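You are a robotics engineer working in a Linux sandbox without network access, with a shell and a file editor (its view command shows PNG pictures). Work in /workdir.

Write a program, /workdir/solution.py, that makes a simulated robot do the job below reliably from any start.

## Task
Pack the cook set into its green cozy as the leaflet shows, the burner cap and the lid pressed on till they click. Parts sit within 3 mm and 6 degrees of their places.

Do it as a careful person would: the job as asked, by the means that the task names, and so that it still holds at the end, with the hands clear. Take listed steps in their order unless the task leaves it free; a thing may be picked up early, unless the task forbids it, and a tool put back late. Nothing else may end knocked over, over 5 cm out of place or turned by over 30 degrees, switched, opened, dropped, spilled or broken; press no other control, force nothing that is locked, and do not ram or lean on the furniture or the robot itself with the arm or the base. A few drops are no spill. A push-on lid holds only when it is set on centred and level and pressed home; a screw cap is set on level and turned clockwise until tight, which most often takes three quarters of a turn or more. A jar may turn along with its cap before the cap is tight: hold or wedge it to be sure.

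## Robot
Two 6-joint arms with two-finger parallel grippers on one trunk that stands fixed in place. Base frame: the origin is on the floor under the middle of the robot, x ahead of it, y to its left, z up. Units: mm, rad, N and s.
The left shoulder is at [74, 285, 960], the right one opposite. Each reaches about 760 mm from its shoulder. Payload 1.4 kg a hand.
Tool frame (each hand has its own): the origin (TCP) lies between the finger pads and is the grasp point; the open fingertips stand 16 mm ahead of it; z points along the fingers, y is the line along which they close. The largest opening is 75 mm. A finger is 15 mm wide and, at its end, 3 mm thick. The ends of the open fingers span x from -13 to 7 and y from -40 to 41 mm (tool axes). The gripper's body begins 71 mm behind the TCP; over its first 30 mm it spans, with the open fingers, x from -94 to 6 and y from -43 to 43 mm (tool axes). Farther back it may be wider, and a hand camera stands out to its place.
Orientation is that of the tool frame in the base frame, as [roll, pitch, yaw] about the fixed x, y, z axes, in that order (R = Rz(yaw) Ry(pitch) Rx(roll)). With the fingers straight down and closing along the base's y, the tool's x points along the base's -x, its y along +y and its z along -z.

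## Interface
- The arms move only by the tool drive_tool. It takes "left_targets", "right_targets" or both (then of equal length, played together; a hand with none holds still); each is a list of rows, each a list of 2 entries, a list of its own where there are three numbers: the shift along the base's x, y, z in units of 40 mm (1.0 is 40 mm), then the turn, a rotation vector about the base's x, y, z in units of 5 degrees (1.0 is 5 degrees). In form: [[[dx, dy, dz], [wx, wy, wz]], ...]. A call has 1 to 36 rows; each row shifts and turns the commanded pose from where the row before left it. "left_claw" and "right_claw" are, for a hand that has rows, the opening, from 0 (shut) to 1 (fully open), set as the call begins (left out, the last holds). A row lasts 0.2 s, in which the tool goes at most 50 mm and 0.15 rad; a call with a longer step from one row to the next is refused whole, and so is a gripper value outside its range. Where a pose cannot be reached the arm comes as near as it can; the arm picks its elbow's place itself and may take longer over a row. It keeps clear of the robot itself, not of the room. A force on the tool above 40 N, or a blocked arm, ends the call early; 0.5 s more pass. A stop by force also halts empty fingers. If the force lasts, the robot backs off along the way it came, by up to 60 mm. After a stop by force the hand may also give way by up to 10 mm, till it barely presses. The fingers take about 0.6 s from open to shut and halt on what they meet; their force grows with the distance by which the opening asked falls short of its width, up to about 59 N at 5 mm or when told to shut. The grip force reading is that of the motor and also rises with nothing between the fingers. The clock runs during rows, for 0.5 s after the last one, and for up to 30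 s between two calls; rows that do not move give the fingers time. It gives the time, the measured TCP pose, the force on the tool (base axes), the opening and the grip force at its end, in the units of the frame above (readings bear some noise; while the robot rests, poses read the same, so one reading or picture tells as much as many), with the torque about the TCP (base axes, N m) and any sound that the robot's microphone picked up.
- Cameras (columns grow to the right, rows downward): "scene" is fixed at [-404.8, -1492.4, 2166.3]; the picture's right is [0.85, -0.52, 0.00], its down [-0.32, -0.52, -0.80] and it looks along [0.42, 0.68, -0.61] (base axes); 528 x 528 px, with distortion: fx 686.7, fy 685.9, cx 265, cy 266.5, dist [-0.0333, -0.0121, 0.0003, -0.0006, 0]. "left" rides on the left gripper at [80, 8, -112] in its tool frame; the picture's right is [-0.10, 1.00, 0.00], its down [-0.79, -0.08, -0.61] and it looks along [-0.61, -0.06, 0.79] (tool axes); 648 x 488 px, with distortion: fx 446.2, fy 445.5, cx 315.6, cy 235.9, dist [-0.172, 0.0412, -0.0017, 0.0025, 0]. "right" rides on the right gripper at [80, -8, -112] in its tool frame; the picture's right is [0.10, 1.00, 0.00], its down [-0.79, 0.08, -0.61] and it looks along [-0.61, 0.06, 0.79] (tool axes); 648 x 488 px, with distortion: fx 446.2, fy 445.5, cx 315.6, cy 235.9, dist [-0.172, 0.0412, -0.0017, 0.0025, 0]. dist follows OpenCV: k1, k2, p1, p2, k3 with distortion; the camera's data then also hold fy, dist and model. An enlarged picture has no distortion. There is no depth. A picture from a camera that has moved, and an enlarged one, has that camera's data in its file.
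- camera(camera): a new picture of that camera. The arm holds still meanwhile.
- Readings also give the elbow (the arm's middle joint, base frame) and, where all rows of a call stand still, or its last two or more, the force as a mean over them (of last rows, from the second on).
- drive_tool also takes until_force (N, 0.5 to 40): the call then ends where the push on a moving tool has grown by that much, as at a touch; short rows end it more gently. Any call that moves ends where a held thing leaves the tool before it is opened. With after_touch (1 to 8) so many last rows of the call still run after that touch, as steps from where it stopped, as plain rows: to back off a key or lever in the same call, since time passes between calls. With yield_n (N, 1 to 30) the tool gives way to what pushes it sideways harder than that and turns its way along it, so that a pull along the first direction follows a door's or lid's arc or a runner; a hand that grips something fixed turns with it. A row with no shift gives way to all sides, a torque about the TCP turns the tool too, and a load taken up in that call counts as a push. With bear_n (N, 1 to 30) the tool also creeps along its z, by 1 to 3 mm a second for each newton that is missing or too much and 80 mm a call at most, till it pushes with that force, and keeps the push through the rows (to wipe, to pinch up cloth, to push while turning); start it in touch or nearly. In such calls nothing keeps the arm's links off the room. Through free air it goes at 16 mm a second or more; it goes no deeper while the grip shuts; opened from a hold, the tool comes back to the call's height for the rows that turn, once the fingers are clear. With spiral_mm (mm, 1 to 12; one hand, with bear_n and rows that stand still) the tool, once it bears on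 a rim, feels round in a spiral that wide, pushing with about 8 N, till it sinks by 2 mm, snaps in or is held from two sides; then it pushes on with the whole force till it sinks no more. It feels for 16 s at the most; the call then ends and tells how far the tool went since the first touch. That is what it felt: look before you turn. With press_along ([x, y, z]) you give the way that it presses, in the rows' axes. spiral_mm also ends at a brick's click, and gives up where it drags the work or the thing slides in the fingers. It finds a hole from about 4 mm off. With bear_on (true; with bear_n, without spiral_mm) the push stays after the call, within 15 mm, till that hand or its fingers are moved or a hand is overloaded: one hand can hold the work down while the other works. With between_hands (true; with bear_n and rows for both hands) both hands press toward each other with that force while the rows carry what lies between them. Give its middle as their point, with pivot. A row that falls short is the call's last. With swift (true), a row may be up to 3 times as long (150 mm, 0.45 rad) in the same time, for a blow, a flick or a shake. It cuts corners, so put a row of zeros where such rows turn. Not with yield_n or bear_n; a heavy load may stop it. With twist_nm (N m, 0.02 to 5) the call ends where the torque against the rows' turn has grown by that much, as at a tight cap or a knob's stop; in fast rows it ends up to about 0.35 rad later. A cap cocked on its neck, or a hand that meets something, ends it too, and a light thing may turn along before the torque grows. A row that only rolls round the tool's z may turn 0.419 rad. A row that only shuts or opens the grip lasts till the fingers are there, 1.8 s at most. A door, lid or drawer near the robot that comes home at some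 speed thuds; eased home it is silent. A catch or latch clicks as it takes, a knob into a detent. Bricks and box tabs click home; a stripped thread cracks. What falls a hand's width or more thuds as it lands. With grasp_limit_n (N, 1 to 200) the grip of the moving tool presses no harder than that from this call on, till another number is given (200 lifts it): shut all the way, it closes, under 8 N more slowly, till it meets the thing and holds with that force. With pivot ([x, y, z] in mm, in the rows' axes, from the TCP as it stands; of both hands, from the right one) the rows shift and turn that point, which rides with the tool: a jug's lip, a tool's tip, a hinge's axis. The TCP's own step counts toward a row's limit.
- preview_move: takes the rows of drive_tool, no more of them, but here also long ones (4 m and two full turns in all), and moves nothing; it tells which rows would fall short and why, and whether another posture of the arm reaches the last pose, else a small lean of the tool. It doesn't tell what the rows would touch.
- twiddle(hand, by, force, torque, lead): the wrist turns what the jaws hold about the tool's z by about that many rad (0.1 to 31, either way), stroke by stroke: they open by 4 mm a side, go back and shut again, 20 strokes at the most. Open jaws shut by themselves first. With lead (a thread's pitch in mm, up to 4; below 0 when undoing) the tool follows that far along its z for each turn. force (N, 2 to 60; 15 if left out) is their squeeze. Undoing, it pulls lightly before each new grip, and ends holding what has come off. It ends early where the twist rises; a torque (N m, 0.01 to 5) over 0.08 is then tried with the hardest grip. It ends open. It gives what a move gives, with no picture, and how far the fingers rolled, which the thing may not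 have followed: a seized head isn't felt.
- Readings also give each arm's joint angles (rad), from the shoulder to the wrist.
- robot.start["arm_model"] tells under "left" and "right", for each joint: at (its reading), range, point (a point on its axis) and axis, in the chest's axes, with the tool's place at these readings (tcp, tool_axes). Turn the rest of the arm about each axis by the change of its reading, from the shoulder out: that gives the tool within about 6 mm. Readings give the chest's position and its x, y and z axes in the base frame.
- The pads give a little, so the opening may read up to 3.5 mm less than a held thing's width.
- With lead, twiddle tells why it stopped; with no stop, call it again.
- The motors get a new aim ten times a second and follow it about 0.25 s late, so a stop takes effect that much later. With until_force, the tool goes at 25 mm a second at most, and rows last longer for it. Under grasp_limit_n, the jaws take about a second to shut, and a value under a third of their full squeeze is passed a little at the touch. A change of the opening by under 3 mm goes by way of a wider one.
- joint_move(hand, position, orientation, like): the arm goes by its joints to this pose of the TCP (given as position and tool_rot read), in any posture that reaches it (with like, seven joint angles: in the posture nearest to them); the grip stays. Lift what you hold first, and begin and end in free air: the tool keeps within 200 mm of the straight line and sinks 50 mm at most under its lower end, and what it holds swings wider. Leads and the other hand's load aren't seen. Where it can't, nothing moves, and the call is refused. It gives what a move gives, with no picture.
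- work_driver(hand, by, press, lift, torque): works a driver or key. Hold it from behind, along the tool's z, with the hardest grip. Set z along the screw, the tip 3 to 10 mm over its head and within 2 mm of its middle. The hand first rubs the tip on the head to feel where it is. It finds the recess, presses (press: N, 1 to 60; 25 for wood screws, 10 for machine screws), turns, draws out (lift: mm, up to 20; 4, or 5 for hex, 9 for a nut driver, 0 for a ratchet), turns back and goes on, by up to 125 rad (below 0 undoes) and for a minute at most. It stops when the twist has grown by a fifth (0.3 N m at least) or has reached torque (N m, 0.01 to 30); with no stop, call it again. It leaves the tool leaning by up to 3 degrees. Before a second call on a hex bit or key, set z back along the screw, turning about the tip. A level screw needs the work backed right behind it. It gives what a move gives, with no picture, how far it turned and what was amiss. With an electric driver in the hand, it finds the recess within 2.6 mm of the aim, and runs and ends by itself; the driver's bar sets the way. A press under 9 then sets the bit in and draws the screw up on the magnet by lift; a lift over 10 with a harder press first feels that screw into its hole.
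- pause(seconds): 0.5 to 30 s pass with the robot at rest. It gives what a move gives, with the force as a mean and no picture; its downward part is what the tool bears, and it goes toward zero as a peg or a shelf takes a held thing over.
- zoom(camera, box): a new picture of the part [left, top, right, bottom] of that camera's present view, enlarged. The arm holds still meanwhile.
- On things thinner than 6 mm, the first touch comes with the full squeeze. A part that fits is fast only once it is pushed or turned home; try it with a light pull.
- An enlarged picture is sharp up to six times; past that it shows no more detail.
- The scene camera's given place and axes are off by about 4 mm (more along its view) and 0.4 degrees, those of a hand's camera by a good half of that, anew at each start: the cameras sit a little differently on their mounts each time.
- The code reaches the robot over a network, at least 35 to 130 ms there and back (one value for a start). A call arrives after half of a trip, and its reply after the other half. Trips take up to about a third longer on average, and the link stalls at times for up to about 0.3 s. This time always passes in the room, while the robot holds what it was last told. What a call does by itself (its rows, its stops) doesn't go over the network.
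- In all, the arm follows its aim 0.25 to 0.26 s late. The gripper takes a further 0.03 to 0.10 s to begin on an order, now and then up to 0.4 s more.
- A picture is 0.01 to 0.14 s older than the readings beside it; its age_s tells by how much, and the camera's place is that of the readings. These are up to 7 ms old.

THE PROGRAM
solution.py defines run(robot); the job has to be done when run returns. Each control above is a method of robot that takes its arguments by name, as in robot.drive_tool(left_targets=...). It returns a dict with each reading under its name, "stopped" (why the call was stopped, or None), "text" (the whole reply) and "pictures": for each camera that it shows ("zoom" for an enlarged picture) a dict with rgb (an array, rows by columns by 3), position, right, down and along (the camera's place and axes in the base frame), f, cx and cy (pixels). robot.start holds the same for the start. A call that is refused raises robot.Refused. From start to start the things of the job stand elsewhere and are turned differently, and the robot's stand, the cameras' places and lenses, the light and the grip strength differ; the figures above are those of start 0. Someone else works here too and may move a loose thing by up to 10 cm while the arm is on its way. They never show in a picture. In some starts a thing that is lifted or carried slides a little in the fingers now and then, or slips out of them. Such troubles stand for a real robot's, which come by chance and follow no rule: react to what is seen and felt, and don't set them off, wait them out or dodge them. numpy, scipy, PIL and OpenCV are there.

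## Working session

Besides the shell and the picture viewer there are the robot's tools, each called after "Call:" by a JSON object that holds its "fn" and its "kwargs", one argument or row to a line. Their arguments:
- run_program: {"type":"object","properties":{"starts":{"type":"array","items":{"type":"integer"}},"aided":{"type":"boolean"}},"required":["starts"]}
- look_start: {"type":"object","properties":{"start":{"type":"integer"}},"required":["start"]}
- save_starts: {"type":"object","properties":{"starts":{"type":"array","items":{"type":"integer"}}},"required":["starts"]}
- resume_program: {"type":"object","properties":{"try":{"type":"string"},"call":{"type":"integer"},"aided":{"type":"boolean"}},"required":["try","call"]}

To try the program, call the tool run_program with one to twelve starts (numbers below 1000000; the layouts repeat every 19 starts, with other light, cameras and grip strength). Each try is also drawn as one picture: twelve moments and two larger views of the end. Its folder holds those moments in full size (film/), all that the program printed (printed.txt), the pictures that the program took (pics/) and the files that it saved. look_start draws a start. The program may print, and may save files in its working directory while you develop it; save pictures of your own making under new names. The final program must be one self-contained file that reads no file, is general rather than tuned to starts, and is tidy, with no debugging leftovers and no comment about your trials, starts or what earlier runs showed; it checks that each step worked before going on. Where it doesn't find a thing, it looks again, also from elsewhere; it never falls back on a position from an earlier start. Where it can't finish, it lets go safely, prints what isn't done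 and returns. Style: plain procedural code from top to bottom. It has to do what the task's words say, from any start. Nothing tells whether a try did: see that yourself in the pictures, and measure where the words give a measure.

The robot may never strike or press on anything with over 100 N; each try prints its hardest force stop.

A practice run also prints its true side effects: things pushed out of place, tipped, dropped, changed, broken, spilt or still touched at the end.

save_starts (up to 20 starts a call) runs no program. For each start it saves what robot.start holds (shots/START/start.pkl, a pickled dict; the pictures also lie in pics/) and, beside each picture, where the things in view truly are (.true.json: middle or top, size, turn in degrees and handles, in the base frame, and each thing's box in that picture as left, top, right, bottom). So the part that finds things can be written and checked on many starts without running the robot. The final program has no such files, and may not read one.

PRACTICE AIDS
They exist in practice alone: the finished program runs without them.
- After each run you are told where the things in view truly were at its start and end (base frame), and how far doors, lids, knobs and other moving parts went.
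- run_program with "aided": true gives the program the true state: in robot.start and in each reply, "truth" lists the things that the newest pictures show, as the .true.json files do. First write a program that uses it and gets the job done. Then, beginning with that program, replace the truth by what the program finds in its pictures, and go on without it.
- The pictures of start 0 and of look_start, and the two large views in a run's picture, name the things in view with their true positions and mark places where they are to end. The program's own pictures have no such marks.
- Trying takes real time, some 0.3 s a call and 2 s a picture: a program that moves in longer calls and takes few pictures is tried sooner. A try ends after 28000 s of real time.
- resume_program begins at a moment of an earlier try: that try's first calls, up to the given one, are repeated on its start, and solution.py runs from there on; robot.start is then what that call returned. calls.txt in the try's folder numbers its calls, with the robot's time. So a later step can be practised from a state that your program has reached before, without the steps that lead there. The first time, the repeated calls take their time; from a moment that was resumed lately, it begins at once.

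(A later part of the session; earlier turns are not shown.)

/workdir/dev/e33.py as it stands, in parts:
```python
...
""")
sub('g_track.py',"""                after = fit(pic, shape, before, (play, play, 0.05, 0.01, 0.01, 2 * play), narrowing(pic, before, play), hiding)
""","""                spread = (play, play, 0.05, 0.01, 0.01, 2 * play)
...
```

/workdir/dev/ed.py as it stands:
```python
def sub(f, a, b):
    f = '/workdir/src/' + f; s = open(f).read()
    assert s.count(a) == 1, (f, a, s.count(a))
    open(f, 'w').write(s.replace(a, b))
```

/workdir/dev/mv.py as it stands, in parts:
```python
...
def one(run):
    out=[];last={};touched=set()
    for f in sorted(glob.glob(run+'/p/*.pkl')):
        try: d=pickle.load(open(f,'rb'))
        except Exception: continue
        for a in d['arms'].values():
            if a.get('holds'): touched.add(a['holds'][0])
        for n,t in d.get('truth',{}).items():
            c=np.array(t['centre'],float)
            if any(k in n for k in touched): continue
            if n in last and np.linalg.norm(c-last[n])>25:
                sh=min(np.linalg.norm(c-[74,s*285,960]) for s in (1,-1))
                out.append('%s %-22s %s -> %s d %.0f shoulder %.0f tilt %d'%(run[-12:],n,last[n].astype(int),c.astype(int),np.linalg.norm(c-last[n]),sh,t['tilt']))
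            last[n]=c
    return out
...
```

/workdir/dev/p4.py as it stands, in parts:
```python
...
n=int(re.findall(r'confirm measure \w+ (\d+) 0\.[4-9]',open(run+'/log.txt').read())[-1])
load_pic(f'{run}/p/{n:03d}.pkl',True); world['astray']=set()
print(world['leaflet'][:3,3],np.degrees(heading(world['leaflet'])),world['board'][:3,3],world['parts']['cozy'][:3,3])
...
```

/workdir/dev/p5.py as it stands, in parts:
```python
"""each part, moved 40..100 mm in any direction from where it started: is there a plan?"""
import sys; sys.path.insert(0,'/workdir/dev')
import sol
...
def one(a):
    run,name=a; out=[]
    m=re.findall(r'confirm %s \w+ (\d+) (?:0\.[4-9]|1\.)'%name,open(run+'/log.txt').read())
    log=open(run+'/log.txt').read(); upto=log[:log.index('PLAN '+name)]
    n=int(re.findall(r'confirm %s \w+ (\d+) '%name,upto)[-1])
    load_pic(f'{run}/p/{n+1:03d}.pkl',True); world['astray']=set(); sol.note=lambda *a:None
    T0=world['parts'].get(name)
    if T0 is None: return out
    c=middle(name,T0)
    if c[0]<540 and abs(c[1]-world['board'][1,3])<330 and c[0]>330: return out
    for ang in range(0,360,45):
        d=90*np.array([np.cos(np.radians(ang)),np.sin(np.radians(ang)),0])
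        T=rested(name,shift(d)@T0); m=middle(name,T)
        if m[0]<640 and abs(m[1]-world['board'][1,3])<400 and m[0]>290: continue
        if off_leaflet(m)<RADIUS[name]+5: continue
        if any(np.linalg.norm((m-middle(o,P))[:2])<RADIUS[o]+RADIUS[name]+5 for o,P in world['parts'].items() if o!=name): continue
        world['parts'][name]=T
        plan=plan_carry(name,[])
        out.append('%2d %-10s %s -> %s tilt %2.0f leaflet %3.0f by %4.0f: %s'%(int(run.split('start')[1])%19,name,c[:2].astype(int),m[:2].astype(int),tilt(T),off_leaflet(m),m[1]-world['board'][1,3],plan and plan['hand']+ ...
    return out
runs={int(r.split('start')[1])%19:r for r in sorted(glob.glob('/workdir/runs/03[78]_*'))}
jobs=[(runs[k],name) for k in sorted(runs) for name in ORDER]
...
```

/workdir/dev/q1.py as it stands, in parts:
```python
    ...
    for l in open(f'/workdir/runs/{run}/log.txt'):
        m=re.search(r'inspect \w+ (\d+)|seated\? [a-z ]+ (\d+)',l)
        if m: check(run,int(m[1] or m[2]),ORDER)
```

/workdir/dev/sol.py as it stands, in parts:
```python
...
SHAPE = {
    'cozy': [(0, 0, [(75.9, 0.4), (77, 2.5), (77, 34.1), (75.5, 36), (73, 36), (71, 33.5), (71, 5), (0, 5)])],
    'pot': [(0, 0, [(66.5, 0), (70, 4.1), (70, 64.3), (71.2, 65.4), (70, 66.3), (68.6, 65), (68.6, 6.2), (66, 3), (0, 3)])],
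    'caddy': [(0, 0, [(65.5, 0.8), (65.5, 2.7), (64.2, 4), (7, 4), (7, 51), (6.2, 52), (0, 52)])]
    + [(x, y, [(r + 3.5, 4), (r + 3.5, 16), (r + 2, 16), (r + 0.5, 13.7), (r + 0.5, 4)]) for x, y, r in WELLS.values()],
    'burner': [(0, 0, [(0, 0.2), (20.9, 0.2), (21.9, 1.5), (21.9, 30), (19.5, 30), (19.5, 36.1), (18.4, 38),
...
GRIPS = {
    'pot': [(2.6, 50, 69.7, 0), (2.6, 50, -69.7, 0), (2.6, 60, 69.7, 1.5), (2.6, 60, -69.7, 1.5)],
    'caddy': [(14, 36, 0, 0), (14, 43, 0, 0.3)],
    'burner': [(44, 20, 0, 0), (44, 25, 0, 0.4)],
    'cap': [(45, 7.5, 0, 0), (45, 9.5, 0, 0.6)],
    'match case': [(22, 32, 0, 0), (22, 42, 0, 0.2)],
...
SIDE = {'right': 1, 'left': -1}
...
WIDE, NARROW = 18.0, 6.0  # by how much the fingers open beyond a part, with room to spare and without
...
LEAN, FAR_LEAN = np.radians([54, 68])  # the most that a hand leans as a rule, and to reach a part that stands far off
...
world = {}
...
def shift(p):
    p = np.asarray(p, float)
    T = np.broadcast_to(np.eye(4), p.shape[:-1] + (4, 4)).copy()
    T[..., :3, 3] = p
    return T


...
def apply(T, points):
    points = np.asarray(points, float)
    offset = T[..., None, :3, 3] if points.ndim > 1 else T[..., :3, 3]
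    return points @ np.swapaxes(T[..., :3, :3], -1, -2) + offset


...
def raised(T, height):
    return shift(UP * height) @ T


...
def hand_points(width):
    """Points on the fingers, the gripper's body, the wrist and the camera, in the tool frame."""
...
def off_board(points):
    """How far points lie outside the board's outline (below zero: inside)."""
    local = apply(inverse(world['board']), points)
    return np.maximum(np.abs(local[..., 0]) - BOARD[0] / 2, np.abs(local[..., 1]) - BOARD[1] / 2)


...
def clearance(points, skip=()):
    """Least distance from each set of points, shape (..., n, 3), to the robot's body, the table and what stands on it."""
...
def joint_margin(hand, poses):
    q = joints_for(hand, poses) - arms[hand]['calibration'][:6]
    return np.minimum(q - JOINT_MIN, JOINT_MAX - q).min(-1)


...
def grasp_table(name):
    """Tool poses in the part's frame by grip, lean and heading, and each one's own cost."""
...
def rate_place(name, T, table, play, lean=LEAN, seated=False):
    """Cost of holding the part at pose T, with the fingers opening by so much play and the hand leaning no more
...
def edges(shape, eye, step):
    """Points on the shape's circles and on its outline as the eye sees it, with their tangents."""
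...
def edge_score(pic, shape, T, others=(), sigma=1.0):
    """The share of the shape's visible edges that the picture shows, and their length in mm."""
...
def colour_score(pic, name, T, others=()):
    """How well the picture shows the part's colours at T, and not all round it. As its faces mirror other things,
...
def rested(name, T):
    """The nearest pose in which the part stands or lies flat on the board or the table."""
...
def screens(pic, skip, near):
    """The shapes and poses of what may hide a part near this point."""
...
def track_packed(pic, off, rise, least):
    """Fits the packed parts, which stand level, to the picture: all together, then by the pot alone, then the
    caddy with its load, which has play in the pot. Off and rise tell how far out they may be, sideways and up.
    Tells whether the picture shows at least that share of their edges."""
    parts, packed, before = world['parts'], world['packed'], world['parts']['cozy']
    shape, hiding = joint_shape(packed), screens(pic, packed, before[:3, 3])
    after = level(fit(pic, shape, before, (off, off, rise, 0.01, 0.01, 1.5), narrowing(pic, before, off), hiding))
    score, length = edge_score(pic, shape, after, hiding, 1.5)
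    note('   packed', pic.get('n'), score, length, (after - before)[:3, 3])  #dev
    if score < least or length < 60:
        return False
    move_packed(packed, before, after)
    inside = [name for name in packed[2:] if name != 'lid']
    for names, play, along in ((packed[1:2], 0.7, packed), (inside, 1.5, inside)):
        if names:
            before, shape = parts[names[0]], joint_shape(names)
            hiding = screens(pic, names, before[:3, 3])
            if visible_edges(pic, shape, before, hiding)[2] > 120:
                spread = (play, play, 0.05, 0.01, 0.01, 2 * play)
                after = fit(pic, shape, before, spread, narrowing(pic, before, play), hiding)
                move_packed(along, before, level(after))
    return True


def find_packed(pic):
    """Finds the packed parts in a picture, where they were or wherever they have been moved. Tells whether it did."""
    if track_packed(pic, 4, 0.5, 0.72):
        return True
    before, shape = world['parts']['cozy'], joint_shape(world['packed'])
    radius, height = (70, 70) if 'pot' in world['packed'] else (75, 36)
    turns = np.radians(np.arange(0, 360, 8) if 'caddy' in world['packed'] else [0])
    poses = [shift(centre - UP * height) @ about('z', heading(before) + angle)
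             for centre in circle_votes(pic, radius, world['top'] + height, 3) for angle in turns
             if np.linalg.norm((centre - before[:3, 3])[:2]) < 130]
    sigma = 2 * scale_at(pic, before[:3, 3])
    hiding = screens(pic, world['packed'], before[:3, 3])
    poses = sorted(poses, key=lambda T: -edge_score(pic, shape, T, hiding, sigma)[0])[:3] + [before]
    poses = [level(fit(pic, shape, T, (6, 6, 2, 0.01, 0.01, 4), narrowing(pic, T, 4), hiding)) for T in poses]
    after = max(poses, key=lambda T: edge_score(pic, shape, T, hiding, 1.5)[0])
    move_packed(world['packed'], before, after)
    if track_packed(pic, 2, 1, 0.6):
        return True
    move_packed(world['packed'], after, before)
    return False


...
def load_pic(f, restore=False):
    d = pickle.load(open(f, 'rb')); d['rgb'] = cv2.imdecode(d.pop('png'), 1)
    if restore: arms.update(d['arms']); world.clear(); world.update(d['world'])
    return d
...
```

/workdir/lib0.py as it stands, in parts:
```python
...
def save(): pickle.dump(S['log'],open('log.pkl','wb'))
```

```bash
cd /workdir; grep -E "^ ?(0|7) (cap|lid)|^18 lid|^ 2 flask|^ 3 match" dev/p5.txt; cat > dev/p6.py <<'EOF'
import sys; sys.path.insert(0,'/workdir/dev')
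import sol
from sol import *
import glob,re
runs={int(r.split('start')[1])%19:r for r in sorted(glob.glob('/workdir/runs/03[78]_*'))}
for lay,name,xy in [(0,'cap',(677,-309)),(7,'cap',(648,-312)),(7,'lid',(751,427)),(18,'lid',(760,508)),(4,'cap',(200,75)),(9,'cap',(194,-227))]:
    run=runs[lay]; log=open(run+'/log.txt').read(); upto=log[:log.index('PLAN '+name)]
    n=int(re.findall(r'confirm %s \w+ (\d+) '%name,upto)[-1])
    load_pic(f'{run}/p/{n+1:03d}.pkl',True); world['astray']=set(); sol.note=lambda *a:None
    T=rested(name,shift([*xy,740])); world['parts'][name]=T
    print(lay,name,xy,'off board',off_board(T[:3,3]),T[2,3]-world['top'],world['packed'])
    table,own=grasp_table(name)
    for hand in SIDE:
        P=(T@table).reshape(-1,4,4)
        ok=np.isfinite(np.broadcast_to(own,table.shape[:3]).ravel())
        m=np.minimum(joint_margin(hand,P),joint_margin(hand,raised(P,45)))
        i=np.flatnonzero(ok&(m>0.07)&(P[:,2,2]<-0.3))
        if not len(i): print('  ',hand,'no reach'); continue
        pts=hand_points(GRIPS[name][0][0]+6); w=apply(P[i],pts)
        room=clearance(w,[name]); k=room.argmax()
        print('  ',hand,len(i),'best room %.1f'%room[k],'lean %.0f'%np.degrees(np.arccos(-P[i[k],2,2])),'at',pts[clearance(w[k][:,None],[name]).argmin()], 'pick',(rate_place(name,T,table,NARROW,FAR_LEAN)+own).min())
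EOF
OMP_NUM_THREADS=1 python3 dev/p6.py
```

```text
 0 cap        [ 741 -245] -> [ 831 -245] tilt  0 leaflet  96 by -267: None
 0 cap        [ 741 -245] -> [ 805 -182] tilt  0 leaflet  34 by -203: None
 0 cap        [ 741 -245] -> [ 677 -182] tilt  0 leaflet  38 by -203: None
 0 cap        [ 741 -245] -> [ 651 -245] tilt  0 leaflet 103 by -267: right g1 lean 40 cost 4.6 (pick 2.5 put 2.1)
 0 cap        [ 741 -245] -> [ 677 -309] tilt  0 leaflet 165 by -331: None
 0 cap        [ 741 -245] -> [ 741 -335] tilt  0 leaflet 189 by -357: right g1 lean 50 cost 12.3 (pick 3.3 put 9.0)
 0 cap        [ 741 -245] -> [ 805 -309] tilt  0 leaflet 161 by -331: None
 0 lid        [562 411] -> [652 411] tilt  0 leaflet 135 by  391: left g0 lean 30 cost 4.0 (pick 3.6 put 0.4)
 0 lid        [562 411] -> [626 475] tilt  0 leaflet 198 by  455: left g0 lean 40 cost 0.9 (pick 0.7 put 0.2)
 0 lid        [562 411] -> [562 501] tilt  0 leaflet 222 by  481: left g0 lean 35 cost 0.8 (pick 0.6 put 0.3)
 0 lid        [562 411] -> [499 475] tilt  0 leaflet 193 by  455: left g0 lean 30 cost 0.7 (pick 0.4 put 0.4)
 2 flask      [ 648 -169] -> [ 648 -259] tilt 90 leaflet  50 by -344: right g0 lean 135 cost 17.7 (pick 3.5 put 0.8)
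 2 flask      [ 648 -169] -> [ 711 -233] tilt 90 leaflet  22 by -317: None
 3 match case [ 661 -240] -> [ 751 -240] tilt 90 leaflet  29 by -261: None
 3 match case [ 661 -240] -> [ 661 -150] tilt 90 leaflet  21 by -171: right g0 lean 140 cost 18.9 (pick 4.7 put 1.4)
 3 match case [ 661 -240] -> [ 661 -330] tilt 90 leaflet 117 by -351: right g0 lean 130 cost 17.7 (pick 3.8 put 1.0)
 3 match case [ 661 -240] -> [ 725 -303] tilt 90 leaflet  92 by -325: right g0 lean 140 cost 18.3 (pick 4.0 put 1.4)
 7 cap        [ 558 -312] -> [ 648 -312] tilt  0 leaflet 175 by -384: None
 7 cap        [ 558 -312] -> [ 494 -376] tilt  0 leaflet 256 by -448: right g1 lean 40 cost 4.5 (pick 2.4 put 2.1)
 7 cap        [ 558 -312] -> [ 558 -402] tilt  0 leaflet 275 by -474: right g1 lean 40 cost 4.5 (pick 2.4 put 2.1)
 7 cap        [ 558 -312] -> [ 622 -376] tilt  0 leaflet 241 by -448: right g1 lean 40 cost 4.5 (pick 2.4 put 2.1)
 7 lid        [661 427] -> [751 427] tilt  0 leaflet 152 by  356: None
 7 lid        [661 427] -> [725 490] tilt  0 leaflet 212 by  419: left g0 lean 50 cost 8.9 (pick 3.3 put 0.1)
 7 lid        [661 427] -> [661 517] tilt  0 leaflet 231 by  446: left g0 lean 40 cost 1.0 (pick 1.0 put 0.1)
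 7 lid        [661 427] -> [598 490] tilt  0 leaflet 198 by  419: left g0 lean 35 cost 0.7 (pick 0.6 put 0.1)
 7 lid        [661 427] -> [661 337] tilt  0 leaflet  87 by  266: left g0 lean 35 cost 0.8 (pick 0.7 put 0.1)
 7 lid        [661 427] -> [725 363] tilt  0 leaflet  85 by  292: left g0 lean 45 cost 1.7 (pick 1.6 put 0.1)
18 lid        [696 445] -> [786 445] tilt  0 leaflet 129 by  329: None
18 lid        [696 445] -> [760 508] tilt  0 leaflet 194 by  393: None
18 lid        [696 445] -> [696 535] tilt  0 leaflet 223 by  419: left g0 lean 50 cost 6.9 (pick 1.3 put 0.1)
0 cap (677, -309) off board 7.0 -9.0 ['cozy', 'pot', 'caddy', 'burner']
   right 176 best room 2.4 lean 35 at [ 6.  25.5  7.6] pick inf
   left no reach
7 cap (648, -312) off board 2.47842935480287 -9.0 ['cozy', 'pot', 'caddy', 'burner']
   right 255 best room -5.1 lean 40 at [ 6.  25.5 13.2] pick inf
   left no reach
7 lid (751, 427) off board 74.26326010790547 -9.0 ['cozy', 'pot', 'caddy', 'burner', 'cap', 'match case', 'measure', 'flask']
   right no reach
   left 15 best room -7.0 lean 55 at [  97.  -19. -107.] pick inf
18 lid (760, 508) off board 75.09077064943142 -9.0 ['cozy', 'pot', 'caddy', 'burner', 'cap', 'match case', 'measure', 'flask']
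   right no reach
   left 3 best room -72.9 lean 65 at [  97.  -19. -107.] pick inf
4 cap (200, 75) off board 75.26704665080393 -9.0 ['cozy', 'pot', 'caddy', 'burner']
   right 983 best room 1.0 lean 30 at [-95.   25.5 -43. ] pick inf
   left 1133 best room 1.0 lean 30 at [-95.   25.5 -43. ] pick inf
9 cap (194, -227) off board 80.91889860020933 -9.0 ['cozy', 'pot', 'caddy', 'burner']
   right 1132 best room 2.0 lean 25 at [  97.  -19. -107.] pick inf
   left 433 best room 2.0 lean 25 at [  97.    0. -107.] pick inf
```

```bash
cd /workdir; cat > dev/p7.py <<'EOF'
"""at inspections: believed cozy height, the cozy's own edge and colour scores"""
import sys; sys.path.insert(0,'/workdir/dev')
import sol
from sol import *
import glob,re,pickle
from multiprocessing import Pool
def one(run):
    out=[]; sol.note=lambda *a:None
    zs=[]
    for f in sorted(glob.glob(run+'/p/*.pkl')):
        w=pickle.load(open(f,'rb'))['world']
        if 'cozy' in w['packed']: zs.append(w['parts']['cozy'][2,3]-w['top'])
    for n in map(int,re.findall(r'inspect \w+ (\d+)',open(run+'/log.txt').read())):
        pic=load_pic(f'{run}/p/{n:03d}.pkl',True); world.setdefault('astray',set())
        if not find_packed(pic): continue
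        T=world['parts']['cozy']; hiding=screens(pic,['cozy'],T[:3,3])
        s,l=edge_score(pic,SHAPE['cozy'],T,hiding,1.5)
        out.append((len(world['packed']),T[2,3]-world['top'],s,l,colour_score(pic,'cozy',T,hiding),int(run.split('start')[1]),n))
    return out,(min(zs),max(zs))
with Pool(2) as P: R=P.map(one,sorted(glob.glob('/workdir/runs/03[378]_*')),1)
A=np.array(sum([r[0] for r in R],[])); np.save('/workdir/dev/p7.npy',A)
print('z range any time',np.round(np.sort([r[1][0] for r in R])[:6],1),np.round(np.sort([r[1][1] for r in R])[-6:],1))
np.set_printoptions(suppress=True,precision=2,linewidth=150)
for k,nm in ((1,'z'),(2,'edge'),(3,'len'),(4,'colour')): print(nm,len(A),np.percentile(A[:,k],[0,1,5,50,95,99,100]))
print(A[np.argsort(A[:,2])[:6]]); print(A[np.argsort(A[:,4])[:6]]); print(A[np.argsort(-np.abs(A[:,1]))[:6]])
EOF
OMP_NUM_THREADS=1 timeout 570 python3 dev/p7.py; cat runs/039_start258/pics/118_zoom.json | head -c 900; sed -n 85,104p runs/039_start258/calls.txt
```

```text
z range any time [-3.2 -2.7 -2.1 -2.  -1.9 -1.9] [1.5 1.5 1.5 1.6 1.6 1.6]
z 411 [-1.71 -0.89 -0.61  0.17  0.94  1.44  1.63]
edge 411 [0.52 0.57 0.61 0.73 0.85 0.89 0.89]
len 411 [1031.96 1052.04 1056.17 1068.53 2157.45 2210.6  2222.07]
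colour 411 [0.63 0.68 0.78 0.91 0.99 0.99 1.  ]
[[   9.      0.25    0.52 1058.37    0.74  240.    113.  ]
 [   9.      0.51    0.56 1052.04    0.72   68.    138.  ]
 [   9.      0.16    0.56 1031.96    0.63  235.    131.  ]
 [   9.      0.73    0.56 1052.74    0.67  253.    109.  ]
 [   9.      0.29    0.57 1053.34    0.8   252.    127.  ]
 [   9.      0.71    0.57 1066.4     0.71  241.    113.  ]]
[[   9.     -0.4     0.63 1053.64    0.63   53.    117.  ]
 [   9.      0.16    0.56 1031.96    0.63  235.    131.  ]
 [   9.     -0.02    0.58 1058.21    0.66  251.    113.  ]
 [   9.      0.73    0.56 1052.74    0.67  253.    109.  ]
 [   9.      0.36    0.62 1056.72    0.68   51.    132.  ]
 [   9.      0.22    0.58 1056.13    0.7    67.    116.  ]]
[[   8.     -1.71    0.7  1071.99    0.94   52.    112.  ]
 [   9.      1.63    0.68 1061.43    0.84  234.    107.  ]
 [   6.      1.54    0.69 1061.88    0.86  242.     76.  ]
 [   9.      1.46    0.84 1062.33    0.9   242.    125.  ]
 [   8.      1.44    0.68 1060.43    0.85  242.    111.  ]
 [   3.      1.44    0.75 1065.51    0.88   68.     45.  ]]
{"position": [321.2, -114.0, 1004.4], "right": [-0.6101, 0.7922, 0.0043], "down": [0.4935, 0.3758, 0.7843], "along": [0.6198, 0.4808, -0.6203], "f": 577.9, "cx": 319.3, "cy": 339.8, "age_s": 0.116}85 189.7 s zoom
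86 193.0 s drive_tool
87 194.8 s drive_tool
88 196.1 s drive_tool
89 196.2 s zoom
90 200.6 s drive_tool
91 203.0 s drive_tool
92 204.8 s drive_tool
93 206.4 s drive_tool
94 208.8 s drive_tool
95 209.6 s drive_tool
96 209.8 s zoom
97 212.8 s drive_tool
98 213.6 s drive_tool
99 213.7 s camera
100 214.2 s zoom
101 217.0 s drive_tool
102 217.8 s drive_tool
103 217.9 s zoom
104 221.8 s camera
```

```bash
cd /workdir; cat > /tmp/e2.py <<'EOF'
import sys; sys.path.insert(0,'/workdir/dev')
from ed import sub
sub('g_track.py','''    Tells whether the picture shows at least that share of their edges."""''','''    Tells whether the picture shows at least that share of their edges, with the cozy standing on the board."""''')
sub('g_track.py',"    if score < least or length < 60:\n","    if score < least or length < 60 or abs(after[2, 3] - world['top']) > 7:\n")
sub('g_track.py',"""    if track_packed(pic, 2, 1, 0.6):
        return True""","""    if colour_score(pic, 'cozy', after, screens(pic, ['cozy'], after[:3, 3])) > 0.4 and track_packed(pic, 2, 1, 0.6):
        return True""")
EOF
python3 /tmp/e2.py; python3 build.py dev/sol.py; python3 build.py; cp -r src dev/src_040
```

```text
(no output)
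```

Call:
{"fn": "run_program", "kwargs": {
  "starts": [258,267,268,269,270,271,272,273,274,275,276,277],
  "aided": true
}}

```text
start 258: the program ran to its end; ended at 1118 s after 513 calls; force stops 0; side effects: none; picture: runs/040_start258/film.png
truly, at the start (base frame, mm): wide camp pot middle [331.0, 192.0, 782.0], turned 176.0 degrees; orange caddy middle [384.0, -200.0, 775.0], turned -90.0 degrees; brass spirit burner middle [522.0, 121.0, 768.0], turned -179.0 degrees; small fuel flask middle [485.0, -457.0, 756.0], turned 175.0 degrees; blue fuel measure middle [536.0, -207.0, 770.0], turned 103.0 degrees; yellow match case middle [435.0, -428.0, 751.0], turned -170.0 degrees; black burner cap middle [569.0, -346.0, 756.0], turned -115.0 degrees; wide camp pot lid middle [577.0, 294.0, 761.0], turned -10.0 degrees; green pot cozy middle [454.0, -20.0, 767.0], turned -90.0 degrees; cook set board middle [429.0, -20.0, 744.0], turned -90.0 degrees; cook set leaflet middle [699.0, -59.0, 873.0], turned -88.0 degrees
truly, at the end (base frame, mm): wide camp pot middle [456.0, -20.0, 787.0], turned 156.0 degrees; orange caddy middle [457.0, -20.0, 783.0], turned -90.0 degrees; brass spirit burner middle [457.0, 15.0, 780.0], turned -151.0 degrees; yellow match case middle [415.0, -31.0, 787.0], turned 166.0 degrees; black burner cap middle [457.0, 15.0, 798.0], turned -17.0 degrees; wide camp pot lid middle [456.0, -20.0, 827.0], turned -52.0 degrees; cook set board middle [429.0, -20.0, 744.0], turned -90.0 degrees; green pot cozy middle [457.0, -20.0, 767.0], turned -90.0 degrees
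The burner is no longer in the fingers.
The cook set is packed.

start 267: the program ran to its end; ended at 680 s after 329 calls; force stops 0; side effects: none; picture: runs/040_start267/film.png
truly, at the start (base frame, mm): wide camp pot middle [324.0, 205.0, 782.0], turned -90.0 degrees; orange caddy middle [311.0, -141.0, 775.0], turned 10.0 degrees; brass spirit burner middle [413.0, -340.0, 768.0], turned 124.0 degrees; small fuel flask middle [292.0, -15.0, 774.0], turned -131.0 degrees; blue fuel measure middle [677.0, -198.0, 761.0], turned -171.0 degrees; yellow match case middle [244.0, -268.0, 774.0], turned -14.0 degrees; black burner cap middle [414.0, -263.0, 756.0], turned 169.0 degrees; wide camp pot lid middle [405.0, 394.0, 761.0], turned 27.0 degrees; green pot cozy middle [404.0, 30.0, 767.0], turned -90.0 degrees; cook set board middle [379.0, 30.0, 744.0], turned -90.0 degrees; cook set leaflet middle [668.0, 114.0, 873.0], turned -85.0 degrees
truly, at the end (base frame, mm): wide camp pot middle [404.0, 28.0, 787.0], turned -55.0 degrees; orange caddy middle [405.0, 28.0, 783.0], turned -89.0 degrees; brass spirit burner middle [405.0, 64.0, 780.0], turned 152.0 degrees; wide camp pot lid middle [404.0, 28.0, 827.0], turned 19.0 degrees; green pot cozy middle [405.0, 29.0, 767.0], turned -90.0 degrees; cook set board middle [379.0, 30.0, 744.0], turned -90.0 degrees
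The cook set is packed.

start 268: the program ran to its end; ended at 908 s after 447 calls; force stops 0; side effects: none; picture: runs/040_start268/film.png
truly, at the start (base frame, mm): wide camp pot middle [399.0, 297.0, 782.0], turned -46.0 degrees; orange caddy middle [421.0, -86.0, 775.0], turned 10.0 degrees; brass spirit burner middle [364.0, 42.0, 768.0], turned -59.0 degrees; small fuel flask middle [660.0, -176.0, 765.0], turned 125.0 degrees; blue fuel measure middle [349.0, -223.0, 770.0], turned 108.0 degrees; yellow match case middle [361.0, -272.0, 774.0], turned -51.0 degrees; black burner cap middle [542.0, -94.0, 756.0], turned 167.0 degrees; wide camp pot lid middle [608.0, 421.0, 760.0], turned 103.0 degrees; cook set board middle [479.0, 80.0, 744.0], turned -90.0 degrees; green pot cozy middle [504.0, 80.0, 767.0], turned -90.0 degrees; teal pack towel middle [515.0, -662.0, 761.0]
truly, at the end (base frame, mm): wide camp pot middle [505.0, 80.0, 787.0], turned -97.0 degrees; orange caddy middle [506.0, 80.0, 783.0], turned -90.0 degrees; brass spirit burner middle [506.0, 116.0, 780.0], turned -77.0 degrees; yellow match case middle [464.0, 70.0, 787.0], turned 25.0 degrees; black burner cap middle [506.0, 116.0, 798.0], turned -141.0 degrees; wide camp pot lid middle [505.0, 80.0, 827.0], turned 52.0 degrees; cook set board middle [479.0, 80.0, 744.0], turned -90.0 degrees; green pot cozy middle [506.0, 80.0, 767.0], turned -90.0 degrees; teal pack towel middle [515.0, -662.0, 761.0]
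The pot is no longer in the fingers.
The cook set is packed.

start 269: the program ran to its end; ended at 924 s after 423 calls; force stops 0; side effects: none; picture: runs/040_start269/film.png
truly, at the start (base frame, mm): wide camp pot middle [377.0, 255.0, 782.0], turned -107.0 degrees; orange caddy middle [434.0, -150.0, 775.0], turned -90.0 degrees; brass spirit burner middle [550.0, -135.0, 768.0], turned 95.0 degrees; small fuel flask middle [451.0, -279.0, 774.0], turned 93.0 degrees; blue fuel measure middle [301.0, -73.0, 761.0], turned -30.0 degrees; yellow match case middle [660.0, -230.0, 751.0], turned -97.0 degrees; black burner cap middle [377.0, 45.0, 756.0], turned -178.0 degrees; wide camp pot lid middle [628.0, 385.0, 758.0], turned 94.0 degrees; cook set board middle [479.0, 30.0, 744.0], turned -90.0 degrees; green pot cozy middle [504.0, 30.0, 767.0], turned -90.0 degrees; teal pack towel middle [515.0, -712.0, 761.0]
truly, at the end (base frame, mm): wide camp pot middle [505.0, 29.0, 787.0], turned -78.0 degrees; orange caddy middle [506.0, 30.0, 783.0], turned -88.0 degrees; brass spirit burner middle [504.0, 66.0, 780.0], turned 166.0 degrees; yellow match case middle [465.0, 18.0, 787.0], turned 60.0 degrees; black burner cap middle [504.0, 66.0, 798.0], turned 123.0 degrees; wide camp pot lid middle [505.0, 29.0, 827.0], turned 43.0 degrees
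The cook set is packed.

start 270: the program ran to its end; ended at 742 s after 342 calls; force stops 0; side effects: none; picture: runs/040_start270/film.png
truly, at the start (base frame, mm): wide camp pot middle [333.0, 342.0, 782.0], turned -98.0 degrees; orange caddy middle [330.0, -61.0, 775.0], turned 78.0 degrees; brass spirit burner middle [460.0, 14.0, 768.0], turned -177.0 degrees; small fuel flask middle [537.0, -89.0, 774.0], turned 68.0 degrees; blue fuel measure middle [488.0, -217.0, 770.0], turned -147.0 degrees; yellow match case middle [559.0, 90.0, 774.0], turned 101.0 degrees; black burner cap middle [295.0, 80.0, 756.0], turned 134.0 degrees; wide camp pot lid middle [528.0, 448.0, 761.0], turned 74.0 degrees; green pot cozy middle [454.0, 130.0, 767.0], turned -90.0 degrees; cook set board middle [429.0, 130.0, 744.0], turned -90.0 degrees; cook set leaflet middle [700.0, 120.0, 873.0], turned -93.0 degrees
truly, at the end (base frame, mm): wide camp pot middle [454.0, 132.0, 787.0], turned 176.0 degrees; orange caddy middle [455.0, 132.0, 783.0], turned -89.0 degrees; brass spirit burner middle [455.0, 167.0, 780.0], turned -178.0 degrees; yellow match case middle [414.0, 121.0, 787.0], turned 155.0 degrees; wide camp pot lid middle [454.0, 132.0, 827.0], turned 45.0 degrees; green pot cozy middle [454.0, 131.0, 767.0], turned -90.0 degrees; cook set board middle [429.0, 130.0, 744.0], turned -90.0 degrees; teal pack towel middle [465.0, -612.0, 761.0]
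The cook set is packed.

start 271: the program ran to its end; ended at 940 s after 436 calls; force stops 0; side effects: none; picture: runs/040_start271/film.png
truly, at the start (base frame, mm): wide camp pot middle [368.0, 202.0, 782.0], turned -78.0 degrees; orange caddy middle [354.0, -340.0, 775.0], turned 90.0 degrees; brass spirit burner middle [645.0, -228.0, 764.0], turned 172.0 degrees; small fuel flask middle [588.0, -312.0, 774.0], turned -39.0 degrees; blue fuel measure middle [299.0, -276.0, 753.0], turned -79.0 degrees; yellow match case middle [370.0, -17.0, 774.0], turned 92.0 degrees; black burner cap middle [507.0, -313.0, 756.0], turned -168.0 degrees; wide camp pot lid middle [602.0, 352.0, 761.0], turned -58.0 degrees; cook set board middle [479.0, 30.0, 744.0], turned -90.0 degrees; green pot cozy middle [504.0, 30.0, 767.0], turned -90.0 degrees
truly, at the end (base frame, mm): wide camp pot middle [505.0, 32.0, 787.0], turned -121.0 degrees; orange caddy middle [506.0, 32.0, 783.0], turned -91.0 degrees; brass spirit burner middle [507.0, 68.0, 780.0], turned -134.0 degrees; yellow match case middle [464.0, 23.0, 787.0], turned 161.0 degrees; black burner cap middle [507.0, 68.0, 798.0], turned -59.0 degrees; wide camp pot lid middle [505.0, 32.0, 827.0], turned -102.0 degrees; cook set board middle [479.0, 30.0, 744.0], turned -90.0 degrees; green pot cozy middle [506.0, 31.0, 767.0], turned -90.0 degrees
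The cook set is packed.

start 272: the program ran to its end; ended at 721 s after 365 calls; force stops 0; side effects: none; picture: runs/040_start272/film.png
truly, at the start (base frame, mm): wide camp pot middle [374.0, 205.0, 782.0], turned -90.0 degrees; orange caddy middle [383.0, -173.0, 775.0], turned -26.0 degrees; brass spirit burner middle [551.0, -223.0, 768.0], turned 168.0 degrees; small fuel flask middle [258.0, -171.0, 765.0], turned 44.0 degrees; blue fuel measure middle [363.0, -310.0, 770.0], turned -148.0 degrees; yellow match case middle [465.0, -313.0, 774.0], turned 41.0 degrees; black burner cap middle [569.0, -394.0, 747.0], turned 72.0 degrees; wide camp pot lid middle [494.0, 387.0, 761.0], turned 11.0 degrees; cook set board middle [429.0, 30.0, 744.0], turned -90.0 degrees; green pot cozy middle [454.0, 30.0, 767.0], turned -90.0 degrees
truly, at the end (base frame, mm): wide camp pot middle [458.0, 31.0, 787.0], turned -62.0 degrees; orange caddy middle [457.0, 32.0, 783.0], turned -90.0 degrees; brass spirit burner middle [458.0, 68.0, 780.0], turned -137.0 degrees; wide camp pot lid middle [458.0, 31.0, 827.0], turned -27.0 degrees; cook set board middle [429.0, 30.0, 744.0], turned -90.0 degrees; green pot cozy middle [458.0, 31.0, 767.0], turned -91.0 degrees
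The lid did not go into its seat.
The cook set is packed.

start 273: the program ran to its end; ended at 902 s after 434 calls; force stops 0; side effects: none; picture: runs/040_start273/film.png
truly, at the start (base frame, mm): wide camp pot middle [474.0, 255.0, 782.0], turned -90.0 degrees; orange caddy middle [484.0, -100.0, 775.0], turned -90.0 degrees; brass spirit burner middle [458.0, -287.0, 768.0], turned 135.0 degrees; small fuel flask middle [629.0, -207.0, 774.0], turned -73.0 degrees; blue fuel measure middle [345.0, 29.0, 753.0], turned 88.0 degrees; yellow match case middle [559.0, -203.0, 774.0], turned -13.0 degrees; black burner cap middle [565.0, -302.0, 755.0], turned 96.0 degrees; wide camp pot lid middle [659.0, 430.0, 759.0], turned -120.0 degrees; cook set board middle [529.0, 80.0, 744.0], turned -90.0 degrees; green pot cozy middle [554.0, 80.0, 767.0], turned -90.0 degrees; teal pack towel middle [565.0, -662.0, 761.0]
truly, at the end (base frame, mm): wide camp pot middle [522.0, 70.0, 787.0], turned -144.0 degrees; orange caddy middle [523.0, 71.0, 783.0], turned -91.0 degrees; brass spirit burner middle [524.0, 107.0, 780.0], turned -105.0 degrees; blue fuel measure middle [519.0, 26.0, 782.0], turned -170.0 degrees; yellow match case middle [481.0, 62.0, 787.0], turned -10.0 degrees; black burner cap middle [524.0, 107.0, 798.0], turned -148.0 degrees; wide camp pot lid middle [522.0, 70.0, 827.0], turned -142.0 degrees; green pot cozy middle [523.0, 70.0, 767.0], turned -89.0 degrees; cook set board middle [529.0, 80.0, 744.0], turned -90.0 degrees
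The cook set is packed.

start 274: the program ran to its end; ended at 669 s after 328 calls; force stops 0; side effects: none; picture: runs/040_start274/film.png
truly, at the start (base frame, mm): wide camp pot middle [357.0, 161.0, 782.0], turned -112.0 degrees; orange caddy middle [492.0, -207.0, 775.0], turned -81.0 degrees; brass spirit burner middle [372.0, -68.0, 768.0], turned -153.0 degrees; small fuel flask middle [370.0, -155.0, 774.0], turned 98.0 degrees; blue fuel measure middle [441.0, -368.0, 770.0], turned -32.0 degrees; yellow match case middle [598.0, -285.0, 774.0], turned -17.0 degrees; black burner cap middle [308.0, -271.0, 751.0], turned 26.0 degrees; wide camp pot lid middle [506.0, 366.0, 761.0], turned -4.0 degrees; cook set board middle [479.0, -20.0, 744.0], turned -90.0 degrees; green pot cozy middle [504.0, -20.0, 767.0], turned -90.0 degrees
truly, at the end (base frame, mm): wide camp pot middle [509.0, -23.0, 787.0], turned -121.0 degrees; orange caddy middle [509.0, -24.0, 783.0], turned -91.0 degrees; brass spirit burner middle [510.0, 12.0, 780.0], turned -57.0 degrees; yellow match case middle [467.0, -33.0, 787.0], turned -2.0 degrees; black burner cap middle [510.0, 12.0, 798.0], turned 148.0 degrees; wide camp pot lid middle [509.0, -23.0, 827.0], turned -49.0 degrees
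The cook set is packed.

start 275: the program ran to its end; ended at 716 s after 342 calls; force stops 0; side effects: none; picture: runs/040_start275/film.png
truly, at the start (base frame, mm): wide camp pot middle [374.0, 105.0, 782.0], turned -90.0 degrees; orange caddy middle [407.0, -251.0, 775.0], turned -19.0 degrees; brass spirit burner middle [516.0, -469.0, 764.0], turned -78.0 degrees; small fuel flask middle [368.0, -373.0, 774.0], turned -90.0 degrees; blue fuel measure middle [324.0, -445.0, 770.0], turned -173.0 degrees; yellow match case middle [548.0, -328.0, 774.0], turned 174.0 degrees; black burner cap middle [262.0, -290.0, 752.0], turned 98.0 degrees; wide camp pot lid middle [473.0, 291.0, 761.0], turned 75.0 degrees; cook set board middle [429.0, -70.0, 744.0], turned -90.0 degrees; green pot cozy middle [454.0, -70.0, 767.0], turned -90.0 degrees
truly, at the end (base frame, mm): wide camp pot middle [455.0, -69.0, 787.0], turned -122.0 degrees; orange caddy middle [457.0, -69.0, 783.0], turned -91.0 degrees; brass spirit burner middle [457.0, -33.0, 780.0], turned 46.0 degrees; yellow match case middle [415.0, -78.0, 787.0], turned -175.0 degrees; black burner cap middle [457.0, -33.0, 798.0], turned -57.0 degrees; wide camp pot lid middle [455.0, -69.0, 827.0], turned -8.0 degrees; cook set board middle [429.0, -70.0, 744.0], turned -90.0 degrees; green pot cozy middle [456.0, -70.0, 767.0], turned -90.0 degrees
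The cook set is packed.

start 276: the program ran to its end; ended at 775 s after 359 calls; force stops 0; side effects: none; picture: runs/040_start276/film.png
truly, at the start (base frame, mm): wide camp pot middle [431.0, 398.0, 782.0], turned -105.0 degrees; orange caddy middle [369.0, -104.0, 775.0], turned 104.0 degrees; brass spirit burner middle [599.0, -153.0, 768.0], turned 138.0 degrees; small fuel flask middle [581.0, -266.0, 774.0], turned 59.0 degrees; blue fuel measure middle [377.0, 92.0, 770.0], turned 175.0 degrees; yellow match case middle [494.0, -275.0, 774.0], turned 134.0 degrees; black burner cap middle [366.0, -257.0, 756.0], turned -177.0 degrees; wide camp pot lid middle [645.0, 409.0, 759.0], turned 130.0 degrees; cook set board middle [479.0, 80.0, 744.0], turned -90.0 degrees; green pot cozy middle [504.0, 80.0, 767.0], turned -90.0 degrees; teal pack towel middle [515.0, -662.0, 761.0]
truly, at the end (base frame, mm): wide camp pot middle [506.0, 83.0, 787.0], turned -135.0 degrees; orange caddy middle [507.0, 83.0, 783.0], turned -90.0 degrees; brass spirit burner middle [507.0, 118.0, 780.0], turned -156.0 degrees; yellow match case middle [466.0, 73.0, 787.0], turned 143.0 degrees; black burner cap middle [507.0, 118.0, 798.0], turned 164.0 degrees; wide camp pot lid middle [506.0, 83.0, 827.0], turned 105.0 degrees; cook set board middle [479.0, 80.0, 744.0], turned -90.0 degrees; green pot cozy middle [507.0, 82.0, 767.0], turned -90.0 degrees; teal pack towel middle [515.0, -662.0, 761.0]
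The cook set is packed.

start 277: the program ran to its end; ended at 912 s after 422 calls; force stops 0; side effects: none; picture: runs/040_start277/film.png
truly, at the start (base frame, mm): wide camp pot middle [331.0, 192.0, 782.0], turned 176.0 degrees; orange caddy middle [384.0, -200.0, 775.0], turned -90.0 degrees; brass spirit burner middle [522.0, 121.0, 768.0], turned -179.0 degrees; small fuel flask middle [485.0, -457.0, 756.0], turned 175.0 degrees; blue fuel measure middle [536.0, -207.0, 770.0], turned 103.0 degrees; yellow match case middle [435.0, -428.0, 751.0], turned -170.0 degrees; black burner cap middle [569.0, -346.0, 756.0], turned -115.0 degrees; wide camp pot lid middle [577.0, 294.0, 761.0], turned -10.0 degrees; cook set board middle [429.0, -20.0, 744.0], turned -90.0 degrees; green pot cozy middle [454.0, -20.0, 767.0], turned -90.0 degrees
truly, at the end (base frame, mm): wide camp pot middle [455.0, -22.0, 787.0], turned 158.0 degrees; orange caddy middle [456.0, -21.0, 783.0], turned -88.0 degrees; brass spirit burner middle [455.0, 15.0, 780.0], turned -125.0 degrees; yellow match case middle [414.0, -31.0, 787.0], turned 155.0 degrees; black burner cap middle [455.0, 15.0, 798.0], turned -17.0 degrees; wide camp pot lid middle [455.0, -22.0, 827.0], turned -49.0 degrees; green pot cozy middle [456.0, -22.0, 767.0], turned -90.0 degrees; cook set board middle [429.0, -20.0, 744.0], turned -90.0 degrees
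The cook set is packed.
```

```bash
cd /workdir; cat dev/odd.sh; bash dev/odd.sh 040 | cut -c1-170 | head -70; grep -nE "PLAN|inspect" runs/040_start258/log.txt | head -4; grep -nE "PLAN|inspect|confirm measure" runs/040_start267/log.txt | tail -14; sed -n 225,246p runs/039_start267/calls.txt
```

```text
#!/bin/bash
# odd.sh run : events out of the ordinary
for d in /workdir/runs/$1_start*; do echo "== $(basename $d) plans $(grep -c PLAN $d/log.txt)"; awk '/LOST|FETCH|entered False|moved\?/ || (/REPLY/ && !/snap/) || (/seated\?/ && ($0 ~ / 0\.[0-5][0-9] miss/)) || (/confirm/ && $0 ~ / 0\.[0-4][0-9] /)' $d/log.txt | cut -c1-140; grep PLAN $d/log.txt | awk '{k=$3; if (k==p && s=="True") print "   again:", $0; p=k; s=($0 ~ /True/)?"True":"False"}' | cut -c1-110; done
== 040_start258 plans 15
  333 REPLY right stopped in row 13 (right hand): the held thing left the tool; the commanded pose is now the measured one {'stopped in row 
  336 LOST burner 0.00
  343 seated? burner 53 0.23 miss [1.7 -2.2 8.2] 7.57 yaw 149.2 TRUE [-14.0 179.0 -9.0] t90
  352 seated? burner 55 0.23 miss [-3.2 -3.6 14.7] 5.57 yaw 149.1 TRUE [-14.0 179.0 -9.0] t90
  362 seated? burner 57 0.36 miss [0.4 -0.7 8.1] 1.93 yaw 149.1 TRUE [-14.0 179.0 -9.0] t90
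  373 confirm burner right 58 0.00 no truth 
   again:   397 PLAN burner left False g0 lean 65 cost 15.6 (pick 2.1 put 0.7)
== 040_start267 plans 8
== 040_start268 plans 13
  191 REPLY left stopped in row 8 (left hand): the held thing left the tool; the commanded pose is now the measured one {'stopped in row 8 (
  194 LOST pot 0.20
  473 seated? cap 80 0.48 miss [0.6 2.3 -1.2] 13.50 yaw 25.9 TRUE [0.0 0.0 0.2] t0
   again:   173 PLAN pot left True g0 lean 20 cost 0.3 (pick 0.1 put 0.2)
   again:   205 PLAN pot left True g1 lean 20 cost 0.3 (pick 0.1 put 0.2)
== 040_start269 plans 11
  173 moved? caddy 0.86 [-1.8 -7.7 -4.8] tilt 2.0/0 yaw 152.2/-92
== 040_start270 plans 9
== 040_start271 plans 11
  166 moved? flask 0.62 [23.4 -79.0 -21.7] tilt 91.0/0
  178 confirm flask right 25 0.00 no truth 
  200 moved? burner 0.57 [-47.3 67.2 23.3] tilt 49.4/17
  210 confirm burner right 31 0.43 [-13.2 5.6 0.7] tilt 90.4/17 
  215 confirm burner right 32 0.43 [-11.0 1.1 -2.7] tilt 90.0/17 
  220 confirm burner right 33 0.40 [-11.1 5.8 -3.5] tilt 90.0/17 
  230 moved? match case 0.56 [245.3 -176.3 -5.7] tilt 175.6/0
  240 confirm match case right 35 0.22 [244.4 -205.2 -2.7] tilt 54.4/0 
   again:   240 PLAN pot left True g1 lean 20 cost 0.4 (pick 0.1 put 0.3)
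== 040_start272 plans 9
   again:   367 PLAN cap right True g1 lean 30 cost 3.9 (pick 2.0 put 1.9)
== 040_start273 plans 11
  124 confirm match case right 19 0.43 [-101.0 -88.6 -23.6] tilt 96.6/0 
  149 confirm flask right 22 0.36 [-10.1 4.1 14.2] tilt 113.2/0 
  336 moved? flask 0.69 [76.5 24.3 -19.8] tilt 90.0/0
  498 seated? cap 76 0.48 miss [2.4 0.5 -0.6] 13.14 yaw -0.0 TRUE [0.0 0.0 0.2] t0
  575 moved? flask 0.56 [69.1 -67.0 -19.1] tilt 90.0/0
  583 confirm flask right 92 0.28 [2.6 10.4 7.5] tilt 112.1/0 
  632 moved? flask 0.57 [71.2 -31.1 -3.2] tilt 169.4/0
   again:   440 PLAN cap right True g1 lean 40 cost 5.5 (pick 3.4 put 2.1)
== 040_start274 plans 8
== 040_start275 plans 8
  133 confirm flask right 21 0.47 [-1.1 3.3 -1.7] tilt 1.0/0 
  149 confirm cap left 22 0.00 no truth 
  233 moved? match case 0.60 [-43.5 -125.8 -15.1] tilt 78.7/0
  242 confirm match case right 40 0.41 [-17.8 -142.0 -23.1] tilt 89.9/0 
  367 moved? measure 0.65 [0.6 -73.9 -15.5] tilt 90.0/0
  380 confirm measure right 60 0.42 [0.1 3.6 -8.5] tilt 63.9/0 
  555 confirm flask right 89 0.48 [-1.2 1.8 -1.4] tilt 0.8/0 
== 040_start276 plans 8
  236 moved? flask 0.81 [58.9 -76.2 -16.5] tilt 90.0/0
  252 confirm flask right 38 0.36 [7.1 4.9 -20.6] tilt 122.3/0 
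== 040_start277 plans 12
  128 confirm match case right 19 0.46 [-21.2 -20.5 3.2] tilt 90.3/90 
  296 moved? measure 0.65 [-16.5 -38.4 -5.5] tilt 91.4/0
  764 confirm flask left 113 0.46 [10.6 -14.1 2.6] tilt 0.2/0 
21:  168 PLAN pot right True g1 lean 30 cost 0.5 (pick 0.3 put 0.1)
23:  176 inspect right 25 TRUE pot-cozy [-123.0 212.0]
50:  237 inspect right 36 TRUE pot-cozy [0.0 0.0] est [0.0 0.0]
53:  241 PLAN caddy right True g0 lean 15 cost 0.3 (pick 0.1 put 0.2)
71:  298 PLAN burner right True g1 lean 30 cost 1.1 (pick 0.7 put 0.3)
98:  354 inspect right 55 TRUE pot-cozy [0.0 0.0] est [0.0 0.0]
101:  359 PLAN cap right True g1 lean 15 cost 2.9 (pick 1.0 put 1.9)
126:  418 inspect right 65 TRUE pot-cozy [0.0 0.0] est [0.0 0.0]
129:  423 PLAN match case right True g0 lean 10 cost 0.8 (pick 0.4 put 0.4)
153:  476 inspect right 75 TRUE pot-cozy [0.0 0.0] est [0.0 0.0]
155:  481 confirm measure right 77 0.88 [0.4 -13.3 -5.6] tilt 0.6/0 
156:  481 PLAN measure right True g1 lean 45 cost 5.1 (pick 1.2 put 3.9)
178:  533 inspect right 85 TRUE pot-cozy [0.0 0.0] est [0.0 0.0]
181:  537 PLAN flask left True g1 lean 25 cost 1.4 (pick 1.1 put 0.3)
183:  548 inspect left 89 TRUE pot-cozy [0.0 0.0] est [0.0 0.0]
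206:  593 inspect left 96 TRUE pot-cozy [0.0 0.0] est [0.0 0.0]
209:  598 PLAN lid left True g0 lean 20 cost 0.4 (pick 0.2 put 0.2)
238:  675 inspect left 108 TRUE pot-cozy [-1.0 -1.0] est [0.0 0.0]
225 482.4 s drive_tool
226 486.0 s drive_tool
227 487.2 s drive_tool
228 490.0 s drive_tool
229 490.8 s drive_tool
230 490.9 s zoom
231 491.3 s zoom
232 495.1 s drive_tool
233 495.9 s drive_tool
234 496.0 s zoom
235 498.2 s camera
236 501.1 s drive_tool
237 501.2 s zoom
238 504.6 s drive_tool
239 504.7 s zoom
240 506.8 s drive_tool
241 509.4 s drive_tool
242 510.2 s drive_tool
243 510.3 s zoom
244 514.2 s drive_tool
245 515.0 s drive_tool
246 515.1 s zoom
```

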